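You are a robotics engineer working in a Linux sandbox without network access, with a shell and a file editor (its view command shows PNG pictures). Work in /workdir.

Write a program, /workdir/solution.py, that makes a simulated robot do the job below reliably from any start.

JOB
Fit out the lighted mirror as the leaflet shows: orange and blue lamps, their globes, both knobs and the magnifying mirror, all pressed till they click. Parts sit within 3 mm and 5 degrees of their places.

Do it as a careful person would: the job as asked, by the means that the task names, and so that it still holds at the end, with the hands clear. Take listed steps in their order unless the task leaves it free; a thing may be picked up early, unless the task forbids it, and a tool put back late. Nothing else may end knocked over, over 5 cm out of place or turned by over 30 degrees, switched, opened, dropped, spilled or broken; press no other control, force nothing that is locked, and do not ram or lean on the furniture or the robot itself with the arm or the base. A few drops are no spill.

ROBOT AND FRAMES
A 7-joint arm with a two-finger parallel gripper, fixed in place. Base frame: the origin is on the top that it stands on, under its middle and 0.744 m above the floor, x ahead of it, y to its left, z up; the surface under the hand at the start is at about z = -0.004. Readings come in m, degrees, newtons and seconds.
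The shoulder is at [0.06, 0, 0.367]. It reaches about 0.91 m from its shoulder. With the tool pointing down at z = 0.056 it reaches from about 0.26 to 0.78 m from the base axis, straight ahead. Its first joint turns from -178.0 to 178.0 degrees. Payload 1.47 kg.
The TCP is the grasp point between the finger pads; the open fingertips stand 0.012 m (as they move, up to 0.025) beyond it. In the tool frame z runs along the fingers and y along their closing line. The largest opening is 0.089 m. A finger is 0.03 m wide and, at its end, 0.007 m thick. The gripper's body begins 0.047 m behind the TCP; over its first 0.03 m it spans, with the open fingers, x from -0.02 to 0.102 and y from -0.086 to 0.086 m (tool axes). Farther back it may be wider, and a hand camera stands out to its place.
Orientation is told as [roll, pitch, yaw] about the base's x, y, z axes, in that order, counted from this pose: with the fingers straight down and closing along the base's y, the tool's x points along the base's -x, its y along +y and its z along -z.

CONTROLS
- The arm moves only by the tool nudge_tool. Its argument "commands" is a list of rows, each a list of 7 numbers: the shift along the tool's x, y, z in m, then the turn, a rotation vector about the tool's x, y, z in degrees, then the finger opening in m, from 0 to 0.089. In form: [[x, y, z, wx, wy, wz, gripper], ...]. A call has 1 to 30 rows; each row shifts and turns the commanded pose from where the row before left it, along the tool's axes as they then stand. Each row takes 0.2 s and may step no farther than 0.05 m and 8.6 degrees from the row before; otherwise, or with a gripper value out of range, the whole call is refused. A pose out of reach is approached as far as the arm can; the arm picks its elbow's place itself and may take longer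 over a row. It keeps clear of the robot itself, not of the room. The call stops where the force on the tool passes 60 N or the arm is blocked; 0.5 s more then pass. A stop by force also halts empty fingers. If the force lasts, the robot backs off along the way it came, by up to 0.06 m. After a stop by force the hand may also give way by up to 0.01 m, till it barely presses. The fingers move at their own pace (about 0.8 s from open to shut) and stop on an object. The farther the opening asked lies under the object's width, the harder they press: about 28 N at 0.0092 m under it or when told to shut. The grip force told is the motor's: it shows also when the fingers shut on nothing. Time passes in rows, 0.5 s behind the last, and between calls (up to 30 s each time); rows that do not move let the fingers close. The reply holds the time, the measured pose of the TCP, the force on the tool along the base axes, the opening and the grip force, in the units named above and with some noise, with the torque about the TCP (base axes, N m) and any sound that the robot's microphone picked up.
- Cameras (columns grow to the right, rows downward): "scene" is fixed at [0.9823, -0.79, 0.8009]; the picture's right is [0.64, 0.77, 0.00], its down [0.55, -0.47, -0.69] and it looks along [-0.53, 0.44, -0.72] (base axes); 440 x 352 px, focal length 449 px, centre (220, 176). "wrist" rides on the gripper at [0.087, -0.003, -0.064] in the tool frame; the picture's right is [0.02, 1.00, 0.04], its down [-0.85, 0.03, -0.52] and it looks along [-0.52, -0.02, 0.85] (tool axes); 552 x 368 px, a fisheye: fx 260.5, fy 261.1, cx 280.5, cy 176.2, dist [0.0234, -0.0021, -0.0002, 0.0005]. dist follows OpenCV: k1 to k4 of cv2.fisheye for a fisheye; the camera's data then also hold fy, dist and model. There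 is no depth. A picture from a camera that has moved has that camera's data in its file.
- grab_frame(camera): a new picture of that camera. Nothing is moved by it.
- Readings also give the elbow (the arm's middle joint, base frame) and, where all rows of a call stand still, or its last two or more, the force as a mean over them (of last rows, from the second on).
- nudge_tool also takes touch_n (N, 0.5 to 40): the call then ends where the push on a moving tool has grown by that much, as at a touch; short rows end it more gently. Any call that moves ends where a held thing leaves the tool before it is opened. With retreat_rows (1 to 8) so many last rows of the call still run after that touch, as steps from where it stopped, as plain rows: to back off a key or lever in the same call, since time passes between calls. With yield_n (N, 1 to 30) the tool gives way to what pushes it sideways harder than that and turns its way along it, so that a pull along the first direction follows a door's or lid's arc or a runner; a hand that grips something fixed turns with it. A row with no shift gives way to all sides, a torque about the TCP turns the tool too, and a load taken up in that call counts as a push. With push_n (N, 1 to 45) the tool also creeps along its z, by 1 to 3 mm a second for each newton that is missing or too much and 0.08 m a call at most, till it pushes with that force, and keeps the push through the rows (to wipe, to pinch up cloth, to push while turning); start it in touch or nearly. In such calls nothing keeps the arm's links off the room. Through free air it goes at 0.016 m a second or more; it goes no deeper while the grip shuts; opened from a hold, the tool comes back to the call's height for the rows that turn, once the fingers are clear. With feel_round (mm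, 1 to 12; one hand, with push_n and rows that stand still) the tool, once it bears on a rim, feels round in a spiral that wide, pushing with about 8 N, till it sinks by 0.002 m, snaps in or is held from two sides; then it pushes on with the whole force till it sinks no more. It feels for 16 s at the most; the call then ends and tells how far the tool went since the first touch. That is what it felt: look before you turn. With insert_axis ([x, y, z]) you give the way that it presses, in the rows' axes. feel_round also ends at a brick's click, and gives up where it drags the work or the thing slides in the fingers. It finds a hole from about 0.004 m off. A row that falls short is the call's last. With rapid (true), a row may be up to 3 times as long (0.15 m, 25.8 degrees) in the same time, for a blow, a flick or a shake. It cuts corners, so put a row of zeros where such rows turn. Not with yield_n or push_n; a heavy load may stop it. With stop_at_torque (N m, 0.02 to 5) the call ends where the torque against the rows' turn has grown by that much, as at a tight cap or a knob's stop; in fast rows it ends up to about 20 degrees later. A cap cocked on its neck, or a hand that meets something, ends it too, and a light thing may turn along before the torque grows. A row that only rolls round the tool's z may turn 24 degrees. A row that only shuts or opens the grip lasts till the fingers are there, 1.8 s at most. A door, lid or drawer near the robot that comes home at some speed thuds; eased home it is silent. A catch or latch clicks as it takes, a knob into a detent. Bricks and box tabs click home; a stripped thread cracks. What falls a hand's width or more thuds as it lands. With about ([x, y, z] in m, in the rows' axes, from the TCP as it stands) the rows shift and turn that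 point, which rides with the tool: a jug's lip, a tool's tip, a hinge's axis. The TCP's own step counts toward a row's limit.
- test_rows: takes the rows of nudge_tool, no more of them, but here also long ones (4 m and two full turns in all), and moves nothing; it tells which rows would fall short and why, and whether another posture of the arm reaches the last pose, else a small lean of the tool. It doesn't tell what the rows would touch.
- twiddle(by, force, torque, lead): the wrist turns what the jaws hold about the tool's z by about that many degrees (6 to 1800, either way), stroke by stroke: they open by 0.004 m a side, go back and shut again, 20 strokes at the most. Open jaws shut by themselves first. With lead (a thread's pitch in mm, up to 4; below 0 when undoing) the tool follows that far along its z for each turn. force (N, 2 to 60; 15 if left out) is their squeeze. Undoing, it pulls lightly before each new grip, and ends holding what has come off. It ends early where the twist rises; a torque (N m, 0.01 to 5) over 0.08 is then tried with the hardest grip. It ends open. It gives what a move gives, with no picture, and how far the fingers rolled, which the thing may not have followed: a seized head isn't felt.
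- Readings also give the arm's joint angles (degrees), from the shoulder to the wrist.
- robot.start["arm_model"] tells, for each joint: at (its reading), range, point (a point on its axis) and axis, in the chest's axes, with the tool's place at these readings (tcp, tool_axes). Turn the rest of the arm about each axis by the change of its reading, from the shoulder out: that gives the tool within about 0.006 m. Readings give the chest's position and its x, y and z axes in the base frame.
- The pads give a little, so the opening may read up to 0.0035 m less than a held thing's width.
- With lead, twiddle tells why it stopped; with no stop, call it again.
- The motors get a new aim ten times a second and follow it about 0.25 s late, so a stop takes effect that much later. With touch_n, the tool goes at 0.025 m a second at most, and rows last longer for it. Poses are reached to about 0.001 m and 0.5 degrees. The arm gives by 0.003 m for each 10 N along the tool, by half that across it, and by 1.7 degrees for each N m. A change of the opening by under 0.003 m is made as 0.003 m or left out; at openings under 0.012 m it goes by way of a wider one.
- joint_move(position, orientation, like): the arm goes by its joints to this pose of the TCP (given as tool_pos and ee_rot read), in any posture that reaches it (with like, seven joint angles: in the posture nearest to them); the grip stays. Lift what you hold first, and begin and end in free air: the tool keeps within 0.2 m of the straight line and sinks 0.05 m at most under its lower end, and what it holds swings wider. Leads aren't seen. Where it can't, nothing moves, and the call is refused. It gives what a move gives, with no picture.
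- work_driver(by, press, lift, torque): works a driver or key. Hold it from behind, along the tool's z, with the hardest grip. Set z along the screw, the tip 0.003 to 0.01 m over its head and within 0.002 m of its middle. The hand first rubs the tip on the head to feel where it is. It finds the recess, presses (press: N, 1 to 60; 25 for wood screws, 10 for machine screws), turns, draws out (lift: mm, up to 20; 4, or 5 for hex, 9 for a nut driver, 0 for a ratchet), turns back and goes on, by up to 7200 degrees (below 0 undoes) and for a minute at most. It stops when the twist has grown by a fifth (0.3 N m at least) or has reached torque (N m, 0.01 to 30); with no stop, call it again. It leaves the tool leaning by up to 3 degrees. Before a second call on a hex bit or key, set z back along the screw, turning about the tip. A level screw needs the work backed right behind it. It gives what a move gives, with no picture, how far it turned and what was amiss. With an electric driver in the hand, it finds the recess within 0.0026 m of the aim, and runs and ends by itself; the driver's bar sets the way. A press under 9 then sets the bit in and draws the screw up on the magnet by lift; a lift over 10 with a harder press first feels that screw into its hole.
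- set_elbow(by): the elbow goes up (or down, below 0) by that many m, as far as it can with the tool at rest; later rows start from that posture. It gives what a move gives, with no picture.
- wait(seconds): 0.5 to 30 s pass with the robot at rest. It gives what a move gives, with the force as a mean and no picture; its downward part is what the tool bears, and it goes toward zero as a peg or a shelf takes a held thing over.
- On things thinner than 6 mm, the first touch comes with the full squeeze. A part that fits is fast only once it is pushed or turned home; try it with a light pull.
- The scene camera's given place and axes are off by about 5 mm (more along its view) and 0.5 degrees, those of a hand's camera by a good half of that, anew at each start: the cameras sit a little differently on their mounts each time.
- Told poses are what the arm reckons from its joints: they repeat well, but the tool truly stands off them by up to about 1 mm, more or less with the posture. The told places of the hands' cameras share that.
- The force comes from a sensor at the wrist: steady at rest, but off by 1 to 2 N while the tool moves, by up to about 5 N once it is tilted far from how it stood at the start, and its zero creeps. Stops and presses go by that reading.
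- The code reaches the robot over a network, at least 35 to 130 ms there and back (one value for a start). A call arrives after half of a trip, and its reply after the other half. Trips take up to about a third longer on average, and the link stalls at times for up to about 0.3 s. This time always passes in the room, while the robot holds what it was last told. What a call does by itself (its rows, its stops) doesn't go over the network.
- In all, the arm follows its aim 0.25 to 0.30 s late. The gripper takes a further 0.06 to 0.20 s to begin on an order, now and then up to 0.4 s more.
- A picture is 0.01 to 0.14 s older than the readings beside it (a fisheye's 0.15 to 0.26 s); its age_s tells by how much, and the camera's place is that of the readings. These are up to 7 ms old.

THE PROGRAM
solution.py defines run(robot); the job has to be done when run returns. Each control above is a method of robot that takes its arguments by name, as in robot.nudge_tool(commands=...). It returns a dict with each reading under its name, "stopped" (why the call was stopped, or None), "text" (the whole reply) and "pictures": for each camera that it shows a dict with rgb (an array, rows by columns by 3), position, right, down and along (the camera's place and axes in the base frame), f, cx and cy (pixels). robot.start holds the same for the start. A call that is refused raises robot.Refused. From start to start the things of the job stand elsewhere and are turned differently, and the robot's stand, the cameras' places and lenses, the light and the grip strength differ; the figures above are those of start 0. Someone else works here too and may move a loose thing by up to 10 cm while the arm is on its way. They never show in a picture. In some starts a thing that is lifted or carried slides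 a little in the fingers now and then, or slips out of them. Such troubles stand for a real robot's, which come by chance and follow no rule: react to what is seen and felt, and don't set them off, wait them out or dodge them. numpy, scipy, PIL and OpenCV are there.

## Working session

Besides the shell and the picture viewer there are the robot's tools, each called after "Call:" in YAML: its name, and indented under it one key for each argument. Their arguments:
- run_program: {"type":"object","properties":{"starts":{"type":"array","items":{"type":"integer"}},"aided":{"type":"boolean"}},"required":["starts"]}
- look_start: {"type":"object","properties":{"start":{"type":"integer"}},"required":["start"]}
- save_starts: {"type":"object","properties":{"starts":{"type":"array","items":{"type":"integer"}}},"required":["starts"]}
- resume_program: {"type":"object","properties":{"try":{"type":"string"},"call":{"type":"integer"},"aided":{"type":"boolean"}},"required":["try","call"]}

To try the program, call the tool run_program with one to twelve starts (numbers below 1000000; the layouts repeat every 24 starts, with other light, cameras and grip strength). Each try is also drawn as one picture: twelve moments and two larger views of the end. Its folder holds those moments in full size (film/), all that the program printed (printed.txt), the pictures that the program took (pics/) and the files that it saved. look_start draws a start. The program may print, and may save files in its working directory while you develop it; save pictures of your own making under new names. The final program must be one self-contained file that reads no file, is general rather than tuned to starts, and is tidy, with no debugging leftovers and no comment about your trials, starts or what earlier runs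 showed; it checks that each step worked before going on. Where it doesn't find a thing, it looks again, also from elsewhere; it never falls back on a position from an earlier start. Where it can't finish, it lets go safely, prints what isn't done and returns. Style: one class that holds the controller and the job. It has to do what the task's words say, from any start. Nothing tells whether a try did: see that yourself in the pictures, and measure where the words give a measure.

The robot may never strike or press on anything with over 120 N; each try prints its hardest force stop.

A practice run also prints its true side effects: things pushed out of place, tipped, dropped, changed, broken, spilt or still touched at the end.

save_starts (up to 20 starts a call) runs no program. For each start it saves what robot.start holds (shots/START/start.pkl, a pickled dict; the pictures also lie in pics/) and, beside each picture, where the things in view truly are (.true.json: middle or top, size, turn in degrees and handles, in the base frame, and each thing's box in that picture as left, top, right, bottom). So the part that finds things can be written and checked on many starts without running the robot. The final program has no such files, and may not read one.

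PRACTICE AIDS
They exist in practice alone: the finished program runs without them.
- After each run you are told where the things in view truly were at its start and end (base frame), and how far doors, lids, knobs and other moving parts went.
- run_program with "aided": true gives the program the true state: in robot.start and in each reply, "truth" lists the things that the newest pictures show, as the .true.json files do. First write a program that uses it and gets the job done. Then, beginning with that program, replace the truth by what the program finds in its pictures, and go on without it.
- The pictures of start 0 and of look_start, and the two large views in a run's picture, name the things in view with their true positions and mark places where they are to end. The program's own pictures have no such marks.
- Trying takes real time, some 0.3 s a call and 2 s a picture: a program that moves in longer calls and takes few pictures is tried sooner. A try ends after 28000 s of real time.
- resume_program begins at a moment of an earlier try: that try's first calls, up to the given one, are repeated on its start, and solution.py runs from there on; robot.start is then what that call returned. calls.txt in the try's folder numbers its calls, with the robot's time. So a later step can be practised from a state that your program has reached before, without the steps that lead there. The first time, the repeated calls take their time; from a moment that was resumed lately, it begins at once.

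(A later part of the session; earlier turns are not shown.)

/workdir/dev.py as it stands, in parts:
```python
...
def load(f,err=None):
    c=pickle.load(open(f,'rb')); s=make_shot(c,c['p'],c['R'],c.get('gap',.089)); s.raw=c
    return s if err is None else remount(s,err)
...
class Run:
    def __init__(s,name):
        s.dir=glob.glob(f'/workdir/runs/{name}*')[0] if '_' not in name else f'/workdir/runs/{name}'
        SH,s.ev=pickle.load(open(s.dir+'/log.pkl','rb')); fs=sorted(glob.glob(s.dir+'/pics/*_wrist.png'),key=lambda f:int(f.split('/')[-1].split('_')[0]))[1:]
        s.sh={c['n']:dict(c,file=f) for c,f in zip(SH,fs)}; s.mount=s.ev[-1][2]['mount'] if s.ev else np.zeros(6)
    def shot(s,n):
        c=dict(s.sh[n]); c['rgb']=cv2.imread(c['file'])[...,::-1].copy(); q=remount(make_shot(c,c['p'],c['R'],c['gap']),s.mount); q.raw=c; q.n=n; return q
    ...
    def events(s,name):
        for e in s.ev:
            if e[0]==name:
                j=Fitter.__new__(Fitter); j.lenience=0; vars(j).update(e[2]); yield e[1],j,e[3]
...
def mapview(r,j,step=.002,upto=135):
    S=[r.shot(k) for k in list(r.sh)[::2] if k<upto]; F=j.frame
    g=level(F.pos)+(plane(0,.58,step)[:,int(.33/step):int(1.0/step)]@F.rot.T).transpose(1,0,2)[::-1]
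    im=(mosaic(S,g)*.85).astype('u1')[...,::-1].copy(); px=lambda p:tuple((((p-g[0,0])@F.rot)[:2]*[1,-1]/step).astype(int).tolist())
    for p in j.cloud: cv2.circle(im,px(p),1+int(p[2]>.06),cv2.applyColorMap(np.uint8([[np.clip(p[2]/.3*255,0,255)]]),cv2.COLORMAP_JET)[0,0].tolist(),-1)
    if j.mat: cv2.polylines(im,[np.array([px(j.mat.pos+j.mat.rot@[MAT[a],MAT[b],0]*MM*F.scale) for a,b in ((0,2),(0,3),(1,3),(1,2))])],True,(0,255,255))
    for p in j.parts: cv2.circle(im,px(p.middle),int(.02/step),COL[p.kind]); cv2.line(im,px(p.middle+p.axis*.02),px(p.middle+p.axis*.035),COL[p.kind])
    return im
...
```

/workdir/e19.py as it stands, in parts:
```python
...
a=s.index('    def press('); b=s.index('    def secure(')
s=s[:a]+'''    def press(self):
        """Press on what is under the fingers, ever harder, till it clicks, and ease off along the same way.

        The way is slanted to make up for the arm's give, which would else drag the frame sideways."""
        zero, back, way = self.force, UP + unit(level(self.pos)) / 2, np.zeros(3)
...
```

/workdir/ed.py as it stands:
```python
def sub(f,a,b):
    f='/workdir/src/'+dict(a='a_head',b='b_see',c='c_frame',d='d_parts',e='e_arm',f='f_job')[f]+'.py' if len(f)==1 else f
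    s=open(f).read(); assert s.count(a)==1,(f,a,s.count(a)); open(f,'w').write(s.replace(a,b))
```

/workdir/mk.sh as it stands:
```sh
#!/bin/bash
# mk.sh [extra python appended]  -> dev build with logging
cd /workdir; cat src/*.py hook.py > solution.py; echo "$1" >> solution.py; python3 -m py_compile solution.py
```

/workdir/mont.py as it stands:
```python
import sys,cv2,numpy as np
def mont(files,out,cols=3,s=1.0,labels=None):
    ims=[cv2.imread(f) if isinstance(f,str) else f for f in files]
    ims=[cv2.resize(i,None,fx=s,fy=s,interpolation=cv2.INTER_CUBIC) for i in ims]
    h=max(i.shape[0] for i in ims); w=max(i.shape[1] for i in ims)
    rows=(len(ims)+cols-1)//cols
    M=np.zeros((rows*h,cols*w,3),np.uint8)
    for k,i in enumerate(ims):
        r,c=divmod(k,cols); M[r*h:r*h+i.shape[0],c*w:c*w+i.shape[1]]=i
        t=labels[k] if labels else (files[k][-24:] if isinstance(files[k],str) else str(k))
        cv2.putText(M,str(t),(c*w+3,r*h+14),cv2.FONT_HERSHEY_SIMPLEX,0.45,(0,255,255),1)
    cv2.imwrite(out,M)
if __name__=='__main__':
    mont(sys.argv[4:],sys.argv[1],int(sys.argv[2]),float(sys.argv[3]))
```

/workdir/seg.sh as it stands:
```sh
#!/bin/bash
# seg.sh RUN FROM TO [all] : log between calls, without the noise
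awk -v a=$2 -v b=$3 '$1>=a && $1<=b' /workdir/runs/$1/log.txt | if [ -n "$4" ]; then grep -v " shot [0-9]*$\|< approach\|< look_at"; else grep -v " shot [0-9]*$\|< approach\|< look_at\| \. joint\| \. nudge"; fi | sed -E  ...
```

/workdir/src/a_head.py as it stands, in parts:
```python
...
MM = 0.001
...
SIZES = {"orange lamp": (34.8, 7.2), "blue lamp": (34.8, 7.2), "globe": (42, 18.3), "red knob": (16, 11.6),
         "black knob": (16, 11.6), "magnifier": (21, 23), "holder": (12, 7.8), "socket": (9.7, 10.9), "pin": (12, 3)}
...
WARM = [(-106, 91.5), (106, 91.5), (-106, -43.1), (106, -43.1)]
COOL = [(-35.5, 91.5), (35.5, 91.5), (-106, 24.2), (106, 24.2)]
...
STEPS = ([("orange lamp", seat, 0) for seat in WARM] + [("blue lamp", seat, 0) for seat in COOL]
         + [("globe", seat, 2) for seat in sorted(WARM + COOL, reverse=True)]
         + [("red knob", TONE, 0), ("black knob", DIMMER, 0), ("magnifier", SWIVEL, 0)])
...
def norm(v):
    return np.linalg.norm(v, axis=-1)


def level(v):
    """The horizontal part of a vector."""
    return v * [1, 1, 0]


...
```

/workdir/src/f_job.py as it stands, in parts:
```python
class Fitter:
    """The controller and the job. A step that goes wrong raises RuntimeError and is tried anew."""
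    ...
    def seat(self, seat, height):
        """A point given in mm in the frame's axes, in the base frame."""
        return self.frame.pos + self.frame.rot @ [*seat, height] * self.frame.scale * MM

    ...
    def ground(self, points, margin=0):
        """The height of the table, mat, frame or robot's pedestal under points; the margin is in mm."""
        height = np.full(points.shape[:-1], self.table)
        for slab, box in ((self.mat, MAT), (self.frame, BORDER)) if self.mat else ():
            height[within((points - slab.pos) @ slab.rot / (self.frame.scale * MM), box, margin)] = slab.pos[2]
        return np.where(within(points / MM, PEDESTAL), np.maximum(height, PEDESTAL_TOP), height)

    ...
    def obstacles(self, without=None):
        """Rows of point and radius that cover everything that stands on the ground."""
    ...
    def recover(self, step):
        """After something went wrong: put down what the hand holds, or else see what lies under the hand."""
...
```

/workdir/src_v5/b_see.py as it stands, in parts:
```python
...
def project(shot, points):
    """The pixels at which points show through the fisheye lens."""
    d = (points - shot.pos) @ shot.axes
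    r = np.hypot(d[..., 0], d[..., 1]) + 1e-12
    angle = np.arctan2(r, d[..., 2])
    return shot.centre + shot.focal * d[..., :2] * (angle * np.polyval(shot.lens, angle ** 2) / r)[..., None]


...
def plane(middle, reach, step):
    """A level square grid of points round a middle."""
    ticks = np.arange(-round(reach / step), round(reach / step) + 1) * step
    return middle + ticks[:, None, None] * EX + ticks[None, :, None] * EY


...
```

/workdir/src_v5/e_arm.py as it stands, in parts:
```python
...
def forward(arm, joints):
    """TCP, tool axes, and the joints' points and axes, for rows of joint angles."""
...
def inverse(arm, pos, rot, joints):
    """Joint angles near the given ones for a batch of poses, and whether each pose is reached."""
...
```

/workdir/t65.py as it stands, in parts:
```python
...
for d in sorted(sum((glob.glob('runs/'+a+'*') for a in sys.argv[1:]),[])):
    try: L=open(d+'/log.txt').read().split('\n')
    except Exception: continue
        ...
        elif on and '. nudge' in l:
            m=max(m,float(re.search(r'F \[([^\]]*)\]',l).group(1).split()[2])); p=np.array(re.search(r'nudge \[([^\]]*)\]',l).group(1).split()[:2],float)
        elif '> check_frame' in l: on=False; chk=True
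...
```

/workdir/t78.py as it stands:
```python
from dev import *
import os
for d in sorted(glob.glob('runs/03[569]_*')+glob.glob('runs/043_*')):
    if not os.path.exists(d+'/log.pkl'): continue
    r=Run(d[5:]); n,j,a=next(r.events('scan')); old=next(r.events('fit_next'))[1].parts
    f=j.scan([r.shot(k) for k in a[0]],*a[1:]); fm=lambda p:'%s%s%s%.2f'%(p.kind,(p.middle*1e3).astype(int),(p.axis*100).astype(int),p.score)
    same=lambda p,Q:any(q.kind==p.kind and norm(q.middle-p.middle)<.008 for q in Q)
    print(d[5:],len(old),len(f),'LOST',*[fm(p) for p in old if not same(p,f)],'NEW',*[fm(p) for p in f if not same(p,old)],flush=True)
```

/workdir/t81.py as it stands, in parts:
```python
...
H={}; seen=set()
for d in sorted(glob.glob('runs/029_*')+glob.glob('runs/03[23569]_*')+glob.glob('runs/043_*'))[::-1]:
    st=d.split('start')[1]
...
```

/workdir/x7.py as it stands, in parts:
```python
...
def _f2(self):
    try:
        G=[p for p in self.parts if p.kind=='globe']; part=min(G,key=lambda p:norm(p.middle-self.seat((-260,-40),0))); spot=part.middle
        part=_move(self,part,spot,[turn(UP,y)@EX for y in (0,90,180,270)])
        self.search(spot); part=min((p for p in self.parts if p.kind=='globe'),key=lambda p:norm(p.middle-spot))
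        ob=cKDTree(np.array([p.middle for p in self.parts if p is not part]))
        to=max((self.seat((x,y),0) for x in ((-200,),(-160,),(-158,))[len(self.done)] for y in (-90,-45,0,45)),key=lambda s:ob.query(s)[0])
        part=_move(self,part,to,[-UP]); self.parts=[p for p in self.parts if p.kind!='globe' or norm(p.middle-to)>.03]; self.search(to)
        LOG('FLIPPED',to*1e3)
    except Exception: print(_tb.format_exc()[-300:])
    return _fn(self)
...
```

```bash
cd /workdir; cat > t82.py <<'E'
from dev import *
ims=[]
for run,n0,q,p in (('046_start2',229,[-106.5,85.5,74.5,97.5,57.5,-24.5,-138.5],None),('046_start5',290,[-67,80,30,51,42,11,-87],[567.2,-659.3,47.5])):
    r=Run(run); n,j,a=[e for e in r.events('scan') if e[0]<n0][-1]; q=np.array([q],float)
    if p: q=inverse(j.arm,np.array([p])*MM,forward(j.arm,q)[1],q)[0]
    tcp,R,P,A=forward(j.arm,q); print(run,q.round()); print(np.c_[(P[0,3:]*1e3).round(),A[0,3:]])
    ob=j.obstacles(); M=np.r_[[tcp-.19*R[:,:,2],tcp-.245*R[:,:,2]],np.linspace(P[:,5],P[:,3],6),np.linspace(P[:,3],P[:,1],5)[1:3]][:,0]
    d,i=cKDTree(ob[:,:3]).query(M); print((np.c_[M,d,ob[i]]*1e3).astype(int)[2:])
    im=mapview(r,j,.002); F=j.frame; step=.002
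    g0=(level(F.pos)+(plane(0,.58,step)[:,int(.33/step):int(1.0/step)]@F.rot.T).transpose(1,0,2)[::-1])[0,0]
    px=lambda p:tuple((((p-g0)@F.rot)[:2]*[1,-1]/step).astype(int).tolist())
    for m in M: cv2.circle(im,px(m),int(.055/step),(255,255,255))
    ims.append(im)
    s=r.shot(sorted(r.sh)[4]); im=s.raw['rgb'][...,::-1].copy()
    for u in project(s,j.cloud[j.cloud[:,2]>.04]): cv2.circle(im,tuple(u.round().astype(int).tolist()),1,(0,0,255),-1)
    ims.append(im)
mont(ims,'v/a.png',2)
E
python3 t82.py
```

```text
046_start2 [[-106.   86.   74.   98.   58.  -24. -138.]]
[[  25.   -296.    376.      0.28   -0.      0.96]
 [ 337.   -429.    285.      0.95   -0.17   -0.27]
 [ 337.   -429.    285.      0.01   -0.83    0.55]
 [ 356.   -496.    184.      0.73   -0.37   -0.58]]
[[ 336 -429  285  233  147 -434  148   13]
 [ 274 -402  303  189  109 -413  210   18]
 [ 212 -375  321  141   88 -369  253   21]
 [ 149 -349  339  107   88 -369  253   21]
 [  87 -322  357  109   86 -310  249   21]
 [  25 -295  376  141   86 -310  249   21]
 [  33 -221  373  136   90 -223  249   21]
 [  42 -147  371  132   96 -167  251   21]]
046_start5 [[-65.  90.  30.  40.  41.  13. -88.]]
[[ 209.   -254.    323.      0.78    0.37    0.51]
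 [ 417.   -502.    186.      0.62   -0.56   -0.55]
 [ 417.   -502.    186.      0.54   -0.2     0.82]
 [ 457.   -606.    134.      0.74   -0.36   -0.58]]
[[ 416 -501  186  149  399 -488   38    0]
 [ 375 -451  213  170  343 -455   46    0]
 [ 333 -402  241  168  195 -386  146   13]
 [ 292 -352  268  142  169 -357  197   17]
 [ 250 -303  296  116  148 -303  241   20]
 [ 209 -253  323   95  154 -245  246   20]
 [ 172 -190  334   92  152 -189  244   20]
 [ 134 -126  345  116  161 -160  236   19]]
```

View /workdir/v/a.png

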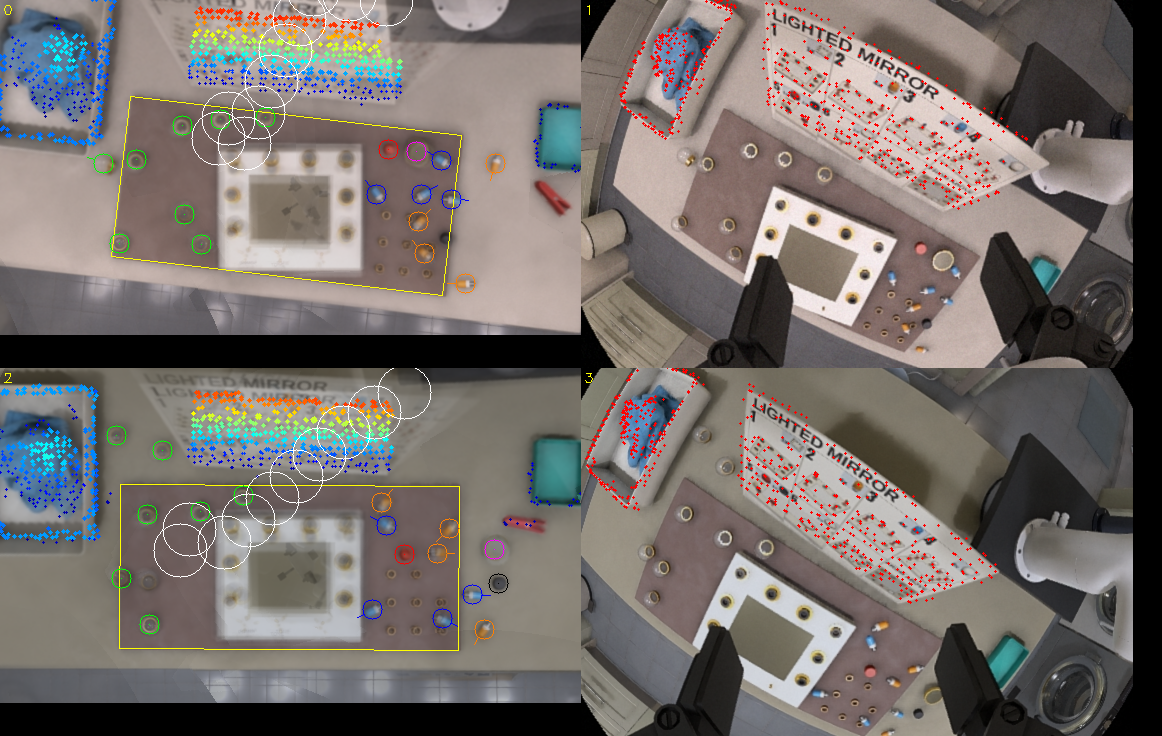

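```bash
cd /workdir; cat > t73.py <<'E'
from dev import *
import os,re
R=[]
for d in sorted(glob.glob('runs/03[23569]_*')+glob.glob('runs/04[36]_*')):
    if not os.path.exists(d+'/log.pkl'): continue
    SH,EV=pickle.load(open(d+'/log.pkl','rb')); L=open(d+'/log.txt').read().split('\n'); sh={c['n']:c for c in SH}
    for k,l in enumerate(L):
        if '. joint' in l: q0=np.array(re.findall(r'\[([^\]]*)\]',l)[2].split(),float); q0+=.5*np.sign(q0)
        if '> take [' in l or '< hover_over' in l:
            n=int(l.split()[0])
            e=[e for e in EV if e[1]<=n][-1]; j=Fitter.__new__(Fitter); vars(j).update(e[2]); p=np.array(re.findall(r'\[([^\]]*)\]',l)[0].split(),float)*MM
            q,ok=inverse(j.arm,p[None],forward(j.arm,q0[None])[1],q0[None]); ob=j.obstacles()
            tcp,rot,P,A=forward(j.arm,q); w,el=P[:,5],P[:,3]
            M=np.r_[[w-.045*A[:,5]],np.linspace(w,el,6),np.linspace(w,el,6)[2:]-.065*A[:,3]][:,0]
            dd,i=cKDTree(ob[:,:3]).query(M); D=np.minimum(dd-ob[i,3],M[:,2]-j.ground(M,30))
            R.append((D,ob[i],d[5:].replace('start',''),n,'take' if 'take' in l else 'set',any('leant' in x for x in L[k:k+22]),q[0]))
pickle.dump(R,open('d3.pkl','wb'))
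R.sort(key=lambda r:r[0][7:].min())
for k,r in enumerate(R):
    if k<22 or r[5]:
        D=(r[0]*1e3).astype(int); print(*r[2:5],'LEAN'*r[5],D[0],D[1:7],D[7:],r[6][1:4].astype(int))
E
python3 t73.py | sed -E 's/ +/ /g'
```

```text
046_2 229 take LEAN 168 [195 152 101 56 39 76] [ 61 10 -12 52] [95 74 94]
046_2 342 take LEAN 168 [195 152 101 56 38 76] [ 61 10 -12 52] [95 74 94]
046_2 416 take LEAN 170 [195 149 99 54 39 78] [ 59 8 -10 54] [94 74 95]
035_46 254 set 18 [ 22 65 71 69 85 130] [ 13 7 41 102] [ 75 26 143]
033_22 235 set 16 [ 28 66 77 73 83 126] [13 11 38 97] [ 76 28 142]
032_3 318 set LEAN 74 [ 75 94 83 72 80 125] [18 13 30 96] [ 77 39 114]
043_90 233 set 58 [ 95 69 67 73 88 107] [ 17 47 76 111] [79 5 50]
043_66 235 set 57 [ 94 71 66 72 85 113] [ 20 46 74 115] [79 5 50]
035_42 231 set 59 [ 97 70 67 73 86 110] [ 21 43 76 111] [79 5 49]
043_66 1479 set 55 [ 94 72 68 73 86 114] [ 22 47 76 116] [78 3 51]
035_24 1147 set 28 [ 68 57 63 79 103 133] [ 25 63 94 133] [73 3 59]
036_28 262 set 87 [118 84 72 80 97 126] [ 27 48 89 128] [74 3 56]
046_5 288 take LEAN 106 [144 166 151 122 93 71] [92 63 38 27] [90 30 39]
036_28 521 set 122 [155 114 93 80 72 74] [41 29 34 59] [86 6 35]
033_1 566 set 64 [107 95 85 87 91 112] [ 34 46 72 102] [76 3 54]
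035_42 322 set 51 [ 69 82 90 98 126 175] [ 37 42 84 146] [ 68 21 120]
036_25 541 set 67 [112 98 91 91 98 117] [ 38 53 76 106] [75 3 55]
036_27 575 set LEAN 37 [ 69 89 105 121 151 200] [ 51 69 110 169] [ 65 11 120]
033_16 799 take 52 [ 90 88 87 99 118 147] [ 52 80 115 149] [67 -1 64]
035_46 1236 set 86 [126 112 118 118 123 128] [55 62 74 85] [84 3 39]
033_20 1007 take 123 [121 135 162 157 131 103] [134 105 82 56] [90 9 36]
032_21 931 take 85 [121 154 180 162 136 110] [142 113 83 58] [88 13 35]
033_12 555 take LEAN 147 [185 123 124 185 191 216] [131 126 132 154] [ 63 59 160]
```

```bash
cd /workdir; cat > e23.py <<'E'
from ed import sub
sub('f','[0.045, 0.05, 0.05, 0.05, 0.07, 0.065, 0.065, 0.07, 0.07, 0.07]','[0.045, 0.05, 0.05, 0.05, 0.07, 0.07, 0.085, 0.1, 0.1, 0.09]')
sub('f','''        self.gap, self.stopped = reply["finger_gap"], reply["stopped"]
''','''        self.gap = reply["finger_gap"]
        self.stopped = reply["stopped"] or ("leant" in reply["text"] and "it touches something")
''')
sub('a','orange=((0.18, 0.38), (1, 2)), blue=((-1.2, -0.8), (-0.2, -0.1))','orange=((0.1, 0.34), (0.8, 2)), blue=((-1.2, -0.8), (-0.2, -0.07))')
sub('a','black=((-0.17, -0.3), (0.17, 0.1))','black=((-0.22, -0.3), (0.19, 0.1))')
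sub('f','''        tops = [self.seat(seat, SIZES["socket"][0]) for seat in WARM + COOL]
        return next((top[2] for top in tops if norm(level(top - point)) < (9 + margin) * MM), self.ground(point, margin))
''','''        top = min((self.seat(seat, SIZES["socket"][0]) for seat in WARM + COOL), key=lambda top: norm(top - point))
        return top[2] if norm(level(top - point)) < (9 + margin) * MM else self.ground(point, margin)
''')
E
python3 e23.py
python3 - <<'E'
s=open('/workdir/x7.py').read()
s=s.replace("for y in (0,90,180,270)","for y in range(0,360,45)").replace("part=min(G,key=lambda p:norm(p.middle-self.seat((-260,-40),0)))","part=max(G,key=lambda p:min(sorted(norm(p.middle-q.middle) for q in G)[1],.09)-.15*norm(p.middle-self.seat((-240,0),0)))")
s=s.replace("except Exception: print(_tb.format_exc()[-300:])","except Exception as e: print('inj',e); self.recover(STEPS[0])")
open('/workdir/x7.py','w').write(s)
E
./mk.sh "$(cat x7.py)"; nohup python3 t78.py > t78.out 2>&1 &
```

```text
(no output)
```

Call:
run_program:
  starts: [2,18]
  aided: true

```text
start 2: the program ran to its end; ended at 1032 s after 646 calls; force stops 0; side effects: none; picture: runs/047_start2/film.png
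truly, at the start (base frame, m): mirror frame middle [0.466, -0.336, 0.019], turned 91.0 degrees; warm lamp middle [0.369, 0.074, -0.001], turned 81.0 degrees; lamp globe middle [0.539, -0.677, 0.021], turned -106.0 degrees; cool lamp middle [0.433, -0.073, 0.007], turned -152.0 degrees; lamp globe middle [0.539, -0.513, 0.021], turned 144.0 degrees; warm lamp middle [0.61, 0.016, -0.001], turned -3.0 degrees; lamp globe middle [0.302, -0.554, 0.021], turned 158.0 degrees; cool lamp middle [0.442, -0.015, 0.007], turned 167.0 degrees; lamp globe middle [0.479, -0.549, 0.021], turned -114.0 degrees; cool lamp middle [0.366, -0.034, 0.007], turned 153.0 degrees; lamp globe middle [0.371, -0.645, 0.021], turned -80.0 degrees; warm lamp middle [0.553, -0.066, 0.007], turned 142.0 degrees; lamp globe middle [0.288, -0.477, 0.021], turned -98.0 degrees; cool lamp middle [0.435, -0.164, 0.007], turned 133.0 degrees; lamp globe middle [0.282, -0.389, 0.021], turned -48.0 degrees; warm lamp middle [0.489, -0.08, 0.007], turned -138.0 degrees
truly, at the end (base frame, m): mirror frame middle [0.466, -0.337, 0.019], turned 91.0 degrees; warm lamp middle [0.369, 0.074, -0.001], turned 81.0 degrees; lamp globe middle [0.509, -0.228, 0.049], turned 142.0 degrees; cool lamp middle [0.433, -0.073, 0.007], turned -152.0 degrees; lamp globe middle [0.539, -0.513, 0.021], turned 144.0 degrees; warm lamp middle [0.61, 0.016, -0.001], turned -3.0 degrees; lamp globe middle [0.302, -0.554, 0.021], turned 158.0 degrees; cool lamp middle [0.442, -0.015, 0.007], turned 167.0 degrees; lamp globe middle [0.479, -0.549, 0.021], turned -114.0 degrees; cool lamp middle [0.366, -0.034, 0.007], turned 153.0 degrees; lamp globe middle [0.44, -0.229, 0.049], turned -47.0 degrees; warm lamp middle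 [0.553, -0.066, 0.007], turned 142.0 degrees; lamp globe middle [0.288, -0.477, 0.021], turned -98.0 degrees; cool lamp middle [0.435, -0.164, 0.007], turned 133.0 degrees; lamp globe middle [0.282, -0.389, 0.021], turned -48.0 degrees; warm lamp middle [0.489, -0.081, 0.007], turned -138.0 degrees
inj the fingers didn't close on the part
inj the fingers didn't close on the part
All parts are fitted.
calls 645 secs 1406

start 18: the program ran to its end; ended at 1032 s after 656 calls; force stops 0; side effects: none; picture: runs/047_start18/film.png
truly, at the start (base frame, m): mirror frame middle [0.474, -0.294, 0.016], turned 98.0 degrees; warm lamp middle [0.616, -0.065, 0.005], turned -124.0 degrees; lamp globe middle [0.539, -0.617, 0.019], turned 94.0 degrees; cool lamp middle [0.536, -0.038, 0.005], turned -92.0 degrees; lamp globe middle [0.602, -0.538, 0.019], turned 168.0 degrees; warm lamp middle [0.411, 0.093, -0.003], turned -168.0 degrees; lamp globe middle [0.262, -0.609, 0.011], turned 110.0 degrees; cool lamp middle [0.334, -0.096, 0.005], turned 94.0 degrees; lamp globe middle [0.311, -0.294, 0.019], turned 73.0 degrees; cool lamp middle [0.565, 0.097, -0.003], turned -83.0 degrees; lamp globe middle [0.43, -0.591, 0.019], turned -32.0 degrees; warm lamp middle [0.475, 0.049, -0.003], turned -70.0 degrees; lamp globe middle [0.493, -0.49, 0.019], turned -52.0 degrees; cool lamp middle [0.622, 0.056, -0.003], turned -80.0 degrees; lamp globe middle [0.352, -0.65, 0.008], turned -174.0 degrees; warm lamp middle [0.356, 0.048, -0.003], turned 36.0 degrees
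truly, at the end (base frame, m): mirror frame middle [0.474, -0.294, 0.016], turned 98.0 degrees; warm lamp middle [0.616, -0.065, 0.005], turned -124.0 degrees; lamp globe middle [0.541, -0.617, 0.015], turned -175.0 degrees; cool lamp middle [0.536, -0.038, 0.005], turned -92.0 degrees; lamp globe middle [0.501, -0.184, 0.046], turned 22.0 degrees; warm lamp middle [0.411, 0.093, -0.003], turned -168.0 degrees; lamp globe middle [0.262, -0.609, 0.011], turned 110.0 degrees; cool lamp middle [0.333, -0.096, 0.005], turned 94.0 degrees; lamp globe middle [0.311, -0.294, 0.019], turned 73.0 degrees; cool lamp middle [0.565, 0.097, -0.003], turned -83.0 degrees; lamp globe middle [0.43, -0.591, 0.019], turned -32.0 degrees; warm lamp middle [0.475, 0.049, -0.003], turned -70.0 degrees; lamp globe middle [0.435, -0.194, 0.046], turned -151.0 degrees; cool lamp middle [0.622, 0.056, -0.003], turned -80.0 degrees; lamp globe middle [0.369, -0.203, 0.046], turned 9.0 degrees; warm lamp middle [0.356, 0.048, -0.003], turned 36.0 degrees
inj no clear pose is in reach
Trouble with the globe: there is no room for the fingers.
inj the fingers didn't close on the part
inj the fingers didn't close on the part
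All parts are fitted.
calls 656 secs 1388
```

```bash
cd /workdir; grep -v "LOST NEW$" t78.out | sed -E 's/ +/ /g'; wc -l t78.out; for s in 2 18; do grep "FLIPPED\|< locate\|< pick\|> lay_down\| ! \|< fit_next\|leant\|REFUS" runs/047_start$s/log.txt | sed -E 's/ +/ /g' | cut -c1-90; done
```

```text
035_start29 19 19 LOST globe[ 604 -202 21][ 46 -88 -1]0.69 NEW orange lamp[ 584 -192 10][93 34 0]0.87
20 t78.out
 267 540 ! take the fingers didn't close on the part
 292 599 < locate [globe@[ 371.4 -644.6 21.6] ax[ 0 0 100] s0.82 l0.00, [shot286, shot289,
 302 618 < pick True
 358 743 < fit_next [globe, [106, 24.2], 2]
 409 844 ! take the fingers didn't close on the part
 433 884 < locate [globe@[ 551.1 -677.4 18.9] ax[-18 98 -2] s0.81 l0.00, [shot427, shot430
 442 901 < pick True
 477 981 < fit_next [globe, [106, -43.1], 2]
 548 1110 REFUSED joint_move it found no way there; nothing moved [-67. 64.4 2.6 53.9 24.9
 565 1149 FLIPPED [ 422. -498. 25.5]
 577 1177 < locate [globe@[ 421.1 -495.7 20.9] ax[ 0 0 -100] s0.88 l0.00, [shot571, shot57
 587 1198 < pick False
 587 1198 > lay_down [globe, [106, 91.5], 2]
 611 1312 < locate [globe@[ 390.8 -139.9 18.9] ax[-87 -50 -2] s0.77 l0.00, [shot605, shot6
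 621 1342 < pick True
 644 1405 < fit_next [globe, [106, 91.5], 2]
 235 464 ! approach no clear pose is in reach
 236 465 > lay_down [globe, [106, 91.5], 2]
 258 514 < locate [globe@[ 352. -648.7 8.5] ax[ 8 -100 -2] s0.83 l0.00, [shot252, shot255,
 258 514 ! pick there is no room for the fingers
 283 581 < locate [globe@[ 350.7 -648.7 8.5] ax[ 3 -100 -2] s0.75 l0.00, [shot277, shot280
 297 613 < pick False
 297 613 > lay_down [globe, [106, 91.5], 2]
 323 669 < locate [globe@[ 469.2 -498.6 16.5] ax[100 6 -2] s0.91 l0.00, [shot317, shot320,
 334 691 < pick True
 373 782 < fit_next [globe, [106, 91.5], 2]
 428 896 ! take the fingers didn't close on the part
 452 937 < locate [globe@[ 342.7 -549.4 19.1] ax[ 0 0 100] s0.81 l0.00, [shot446, shot449,
 461 956 < pick True
 495 1035 < fit_next [globe, [106, 24.2], 2]
 557 1162 ! take the fingers didn't close on the part
 619 1308 < locate [globe@[ 605.7 -536.1 16.5] ax[-96 28 -2] s0.92 l0.00, [shot613, shot61
 633 1334 < pick True
 655 1387 < fit_next [globe, [106, -43.1], 2]
```

```bash
cd /workdir; for s in 2 18; do grep -B9 "! take" runs/047_start$s/log.txt | grep "< approach\|> take\|nudge" | sed -E 's/ +/ /g' | cut -c1-120 | head -14; done; ./seg.sh 047_start2 545 554 all; ./seg.sh 047_start2 228 262 | grep "globe@\[ *5[3-6]"
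```

```text
 263 533 < approach pose[ 544.8 -668.9 39.6] yaw-259 pitch49 roll0 gap50 cost10.3 room8.9
 263 533 > take [ 544.8 -668.9 39.6] arr globe@[-12.8 1.5 17. ] ax[-57 50 -65] s0.00 l0.00
 264 535 . nudge [ 544.7 -669.9 45.9] F [ 1.2 -1.3 0.1] g49.5 
 265 536 . nudge [ 544.8 -668.7 38.8] F [ 0.8 -1.2 -0.2] g49.5 
 266 539 . nudge [ 544.6 -668.8 39.2] F [ 0.5 -1.2 0.7] g38.0 
 267 540 . nudge [ 544.7 -668.6 38.8] F [ 0.9 -1.1 0. ] g50.2 
 405 835 < approach pose[ 546.7 -671.2 38.8] yaw-235 pitch54 roll0 gap50 cost10.5 room3.7
 405 835 > take [ 546.7 -671.2 38.8] arr globe@[-12.9 -1.5 16.3] ax[-51 -50 -70] s0.00 l0.00
 406 837 . nudge [ 546.3 -671.2 45.1] F [ 0.9 -1.7 -1. ] g50.2 
 407 838 . nudge [ 546.4 -671.4 39.8] F [ 0.7 -2. -0.9] g50.2 
 408 842 . nudge [ 547.3 -671.5 40.6] F [ 0.5 -1.2 1.2] g38.0 
 409 844 . nudge [ 547.1 -671.4 39.2] F [ 1. -1.9 -1.1] g50.2 
 424 888 < approach pose[ 537.6 -611.1 36.4] yaw-239 pitch54 roll0 gap49 cost10.8 room4.1
 424 888 > take [ 537.6 -611.1 36.4] arr globe@[-12.9 -1.5 16.4] ax[-51 -50 -70] s0.00 l0.00
 425 890 . nudge [ 537.2 -611.5 42.4] F [-0.4 1.6 1.1] g48.8 
 426 891 . nudge [ 538.6 -610.7 36.2] F [-0.4 1.4 1.2] g48.8 
 427 894 . nudge [ 538.5 -610.8 36.6] F [-0.3 1.5 1.8] g35.2 
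 428 896 . nudge [ 538.2 -610.6 35.9] F [-0.2 1.6 1.1] g49.2 
 553 1153 < approach pose[ 598.3 -532.4 35.5] yaw-216 pitch54 roll0 gap49 cost11.7 room3.0
 553 1153 > take [ 598.3 -532.4 35.5] arr globe@[-12.4 1.5 16.1] ax[-35 49 -80] s0.00 l0.00
 554 1155 . nudge [ 598. -532.6 42.2] F [0.1 0.5 1. ] g49.6 
 555 1157 . nudge [ 599. -531.4 34.3] F [0.3 0.9 1.2] g49.6 
 556 1160 . nudge [ 599.2 -531.7 35.1] F [0. 0.6 1.8] g35.6 
 557 1162 . nudge [ 599.2 -531.6 35. ] F [0.4 0.6 1.2] g48.8 
545 . nudge [ 382. -700.1 41.4] F [ 0.5 -1.4 0.4] g38.9 
546 . nudge [ 381. -699.9 79.4] F [ 0.4 -1.2 0.7] g38.9 
546 < take True
546 > approach [pose[ 411.4 -516.3 28.7] yaw60 pitch-33 roll0 gap45 cost0.5 room4.1]
547 . joint [ 380.9 -700. 118.4] F [ 0.8 -1.2 0.4] g38.9 [-44 70 -19 60 -58 43 143] 
548 . joint [ 391.8 -603.3 115.7] F [-0.2 -0.8 0.3] g38.9 [-49 74 -13 35 -9 79 93] 
548 REFUSED joint_move it found no way there; nothing moved [-67. 64.4 2.6 53.9 24.9 83.5 46.9]
549 . joint [ 386. -556.6 93.4] F [-0.4 -0.3 -0.2] g38.9 [-58 69 -6 45 8 81 69] 
550 . joint [ 410.6 -516. 118.4] F [ 0.3 -1.2 -0.7] g38.9 [-66 64 2 54 25 83 46] 
551 . joint [ 411.8 -516.8 78.8] F [ 0.2 -0.7 -0.7] g38.9 [-66 69 2 52 25 81 45] 
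552 . nudge [ 410.6 -515.4 36.3] F [ 0.3 -0.8 -0.7] g38.9 
553 . nudge [ 410.9 -515.8 30.4] F [ 0.5 -1. -0.1] g38.9 STOP
554 . nudge [ 410.9 -515.7 30.2] F [ 0.4 -0.9 -0.4] g45.5 
249 globe@[ 542.9 -674.5 18.9] ax[-70 72 -2] s0.84 l0.00
249 globe@[ 538.9 -513.8 21.6] ax[ 0 0 100] s0.79 l0.00
260 globe@[ 544.3 -674. 18.9] ax[-65 76 -2] s0.84 l0.00
```

```bash
cd /workdir; python3 - <<'E'
from ed import sub
sub('f','if abs(self.gap - held.width) > 4 * MM:','if not 0.8 * held.width - MM < self.gap < held.width + 4 * MM:')
E
awk 'length>120' src/*.py; ./mk.sh
```

```text
(no output)
```

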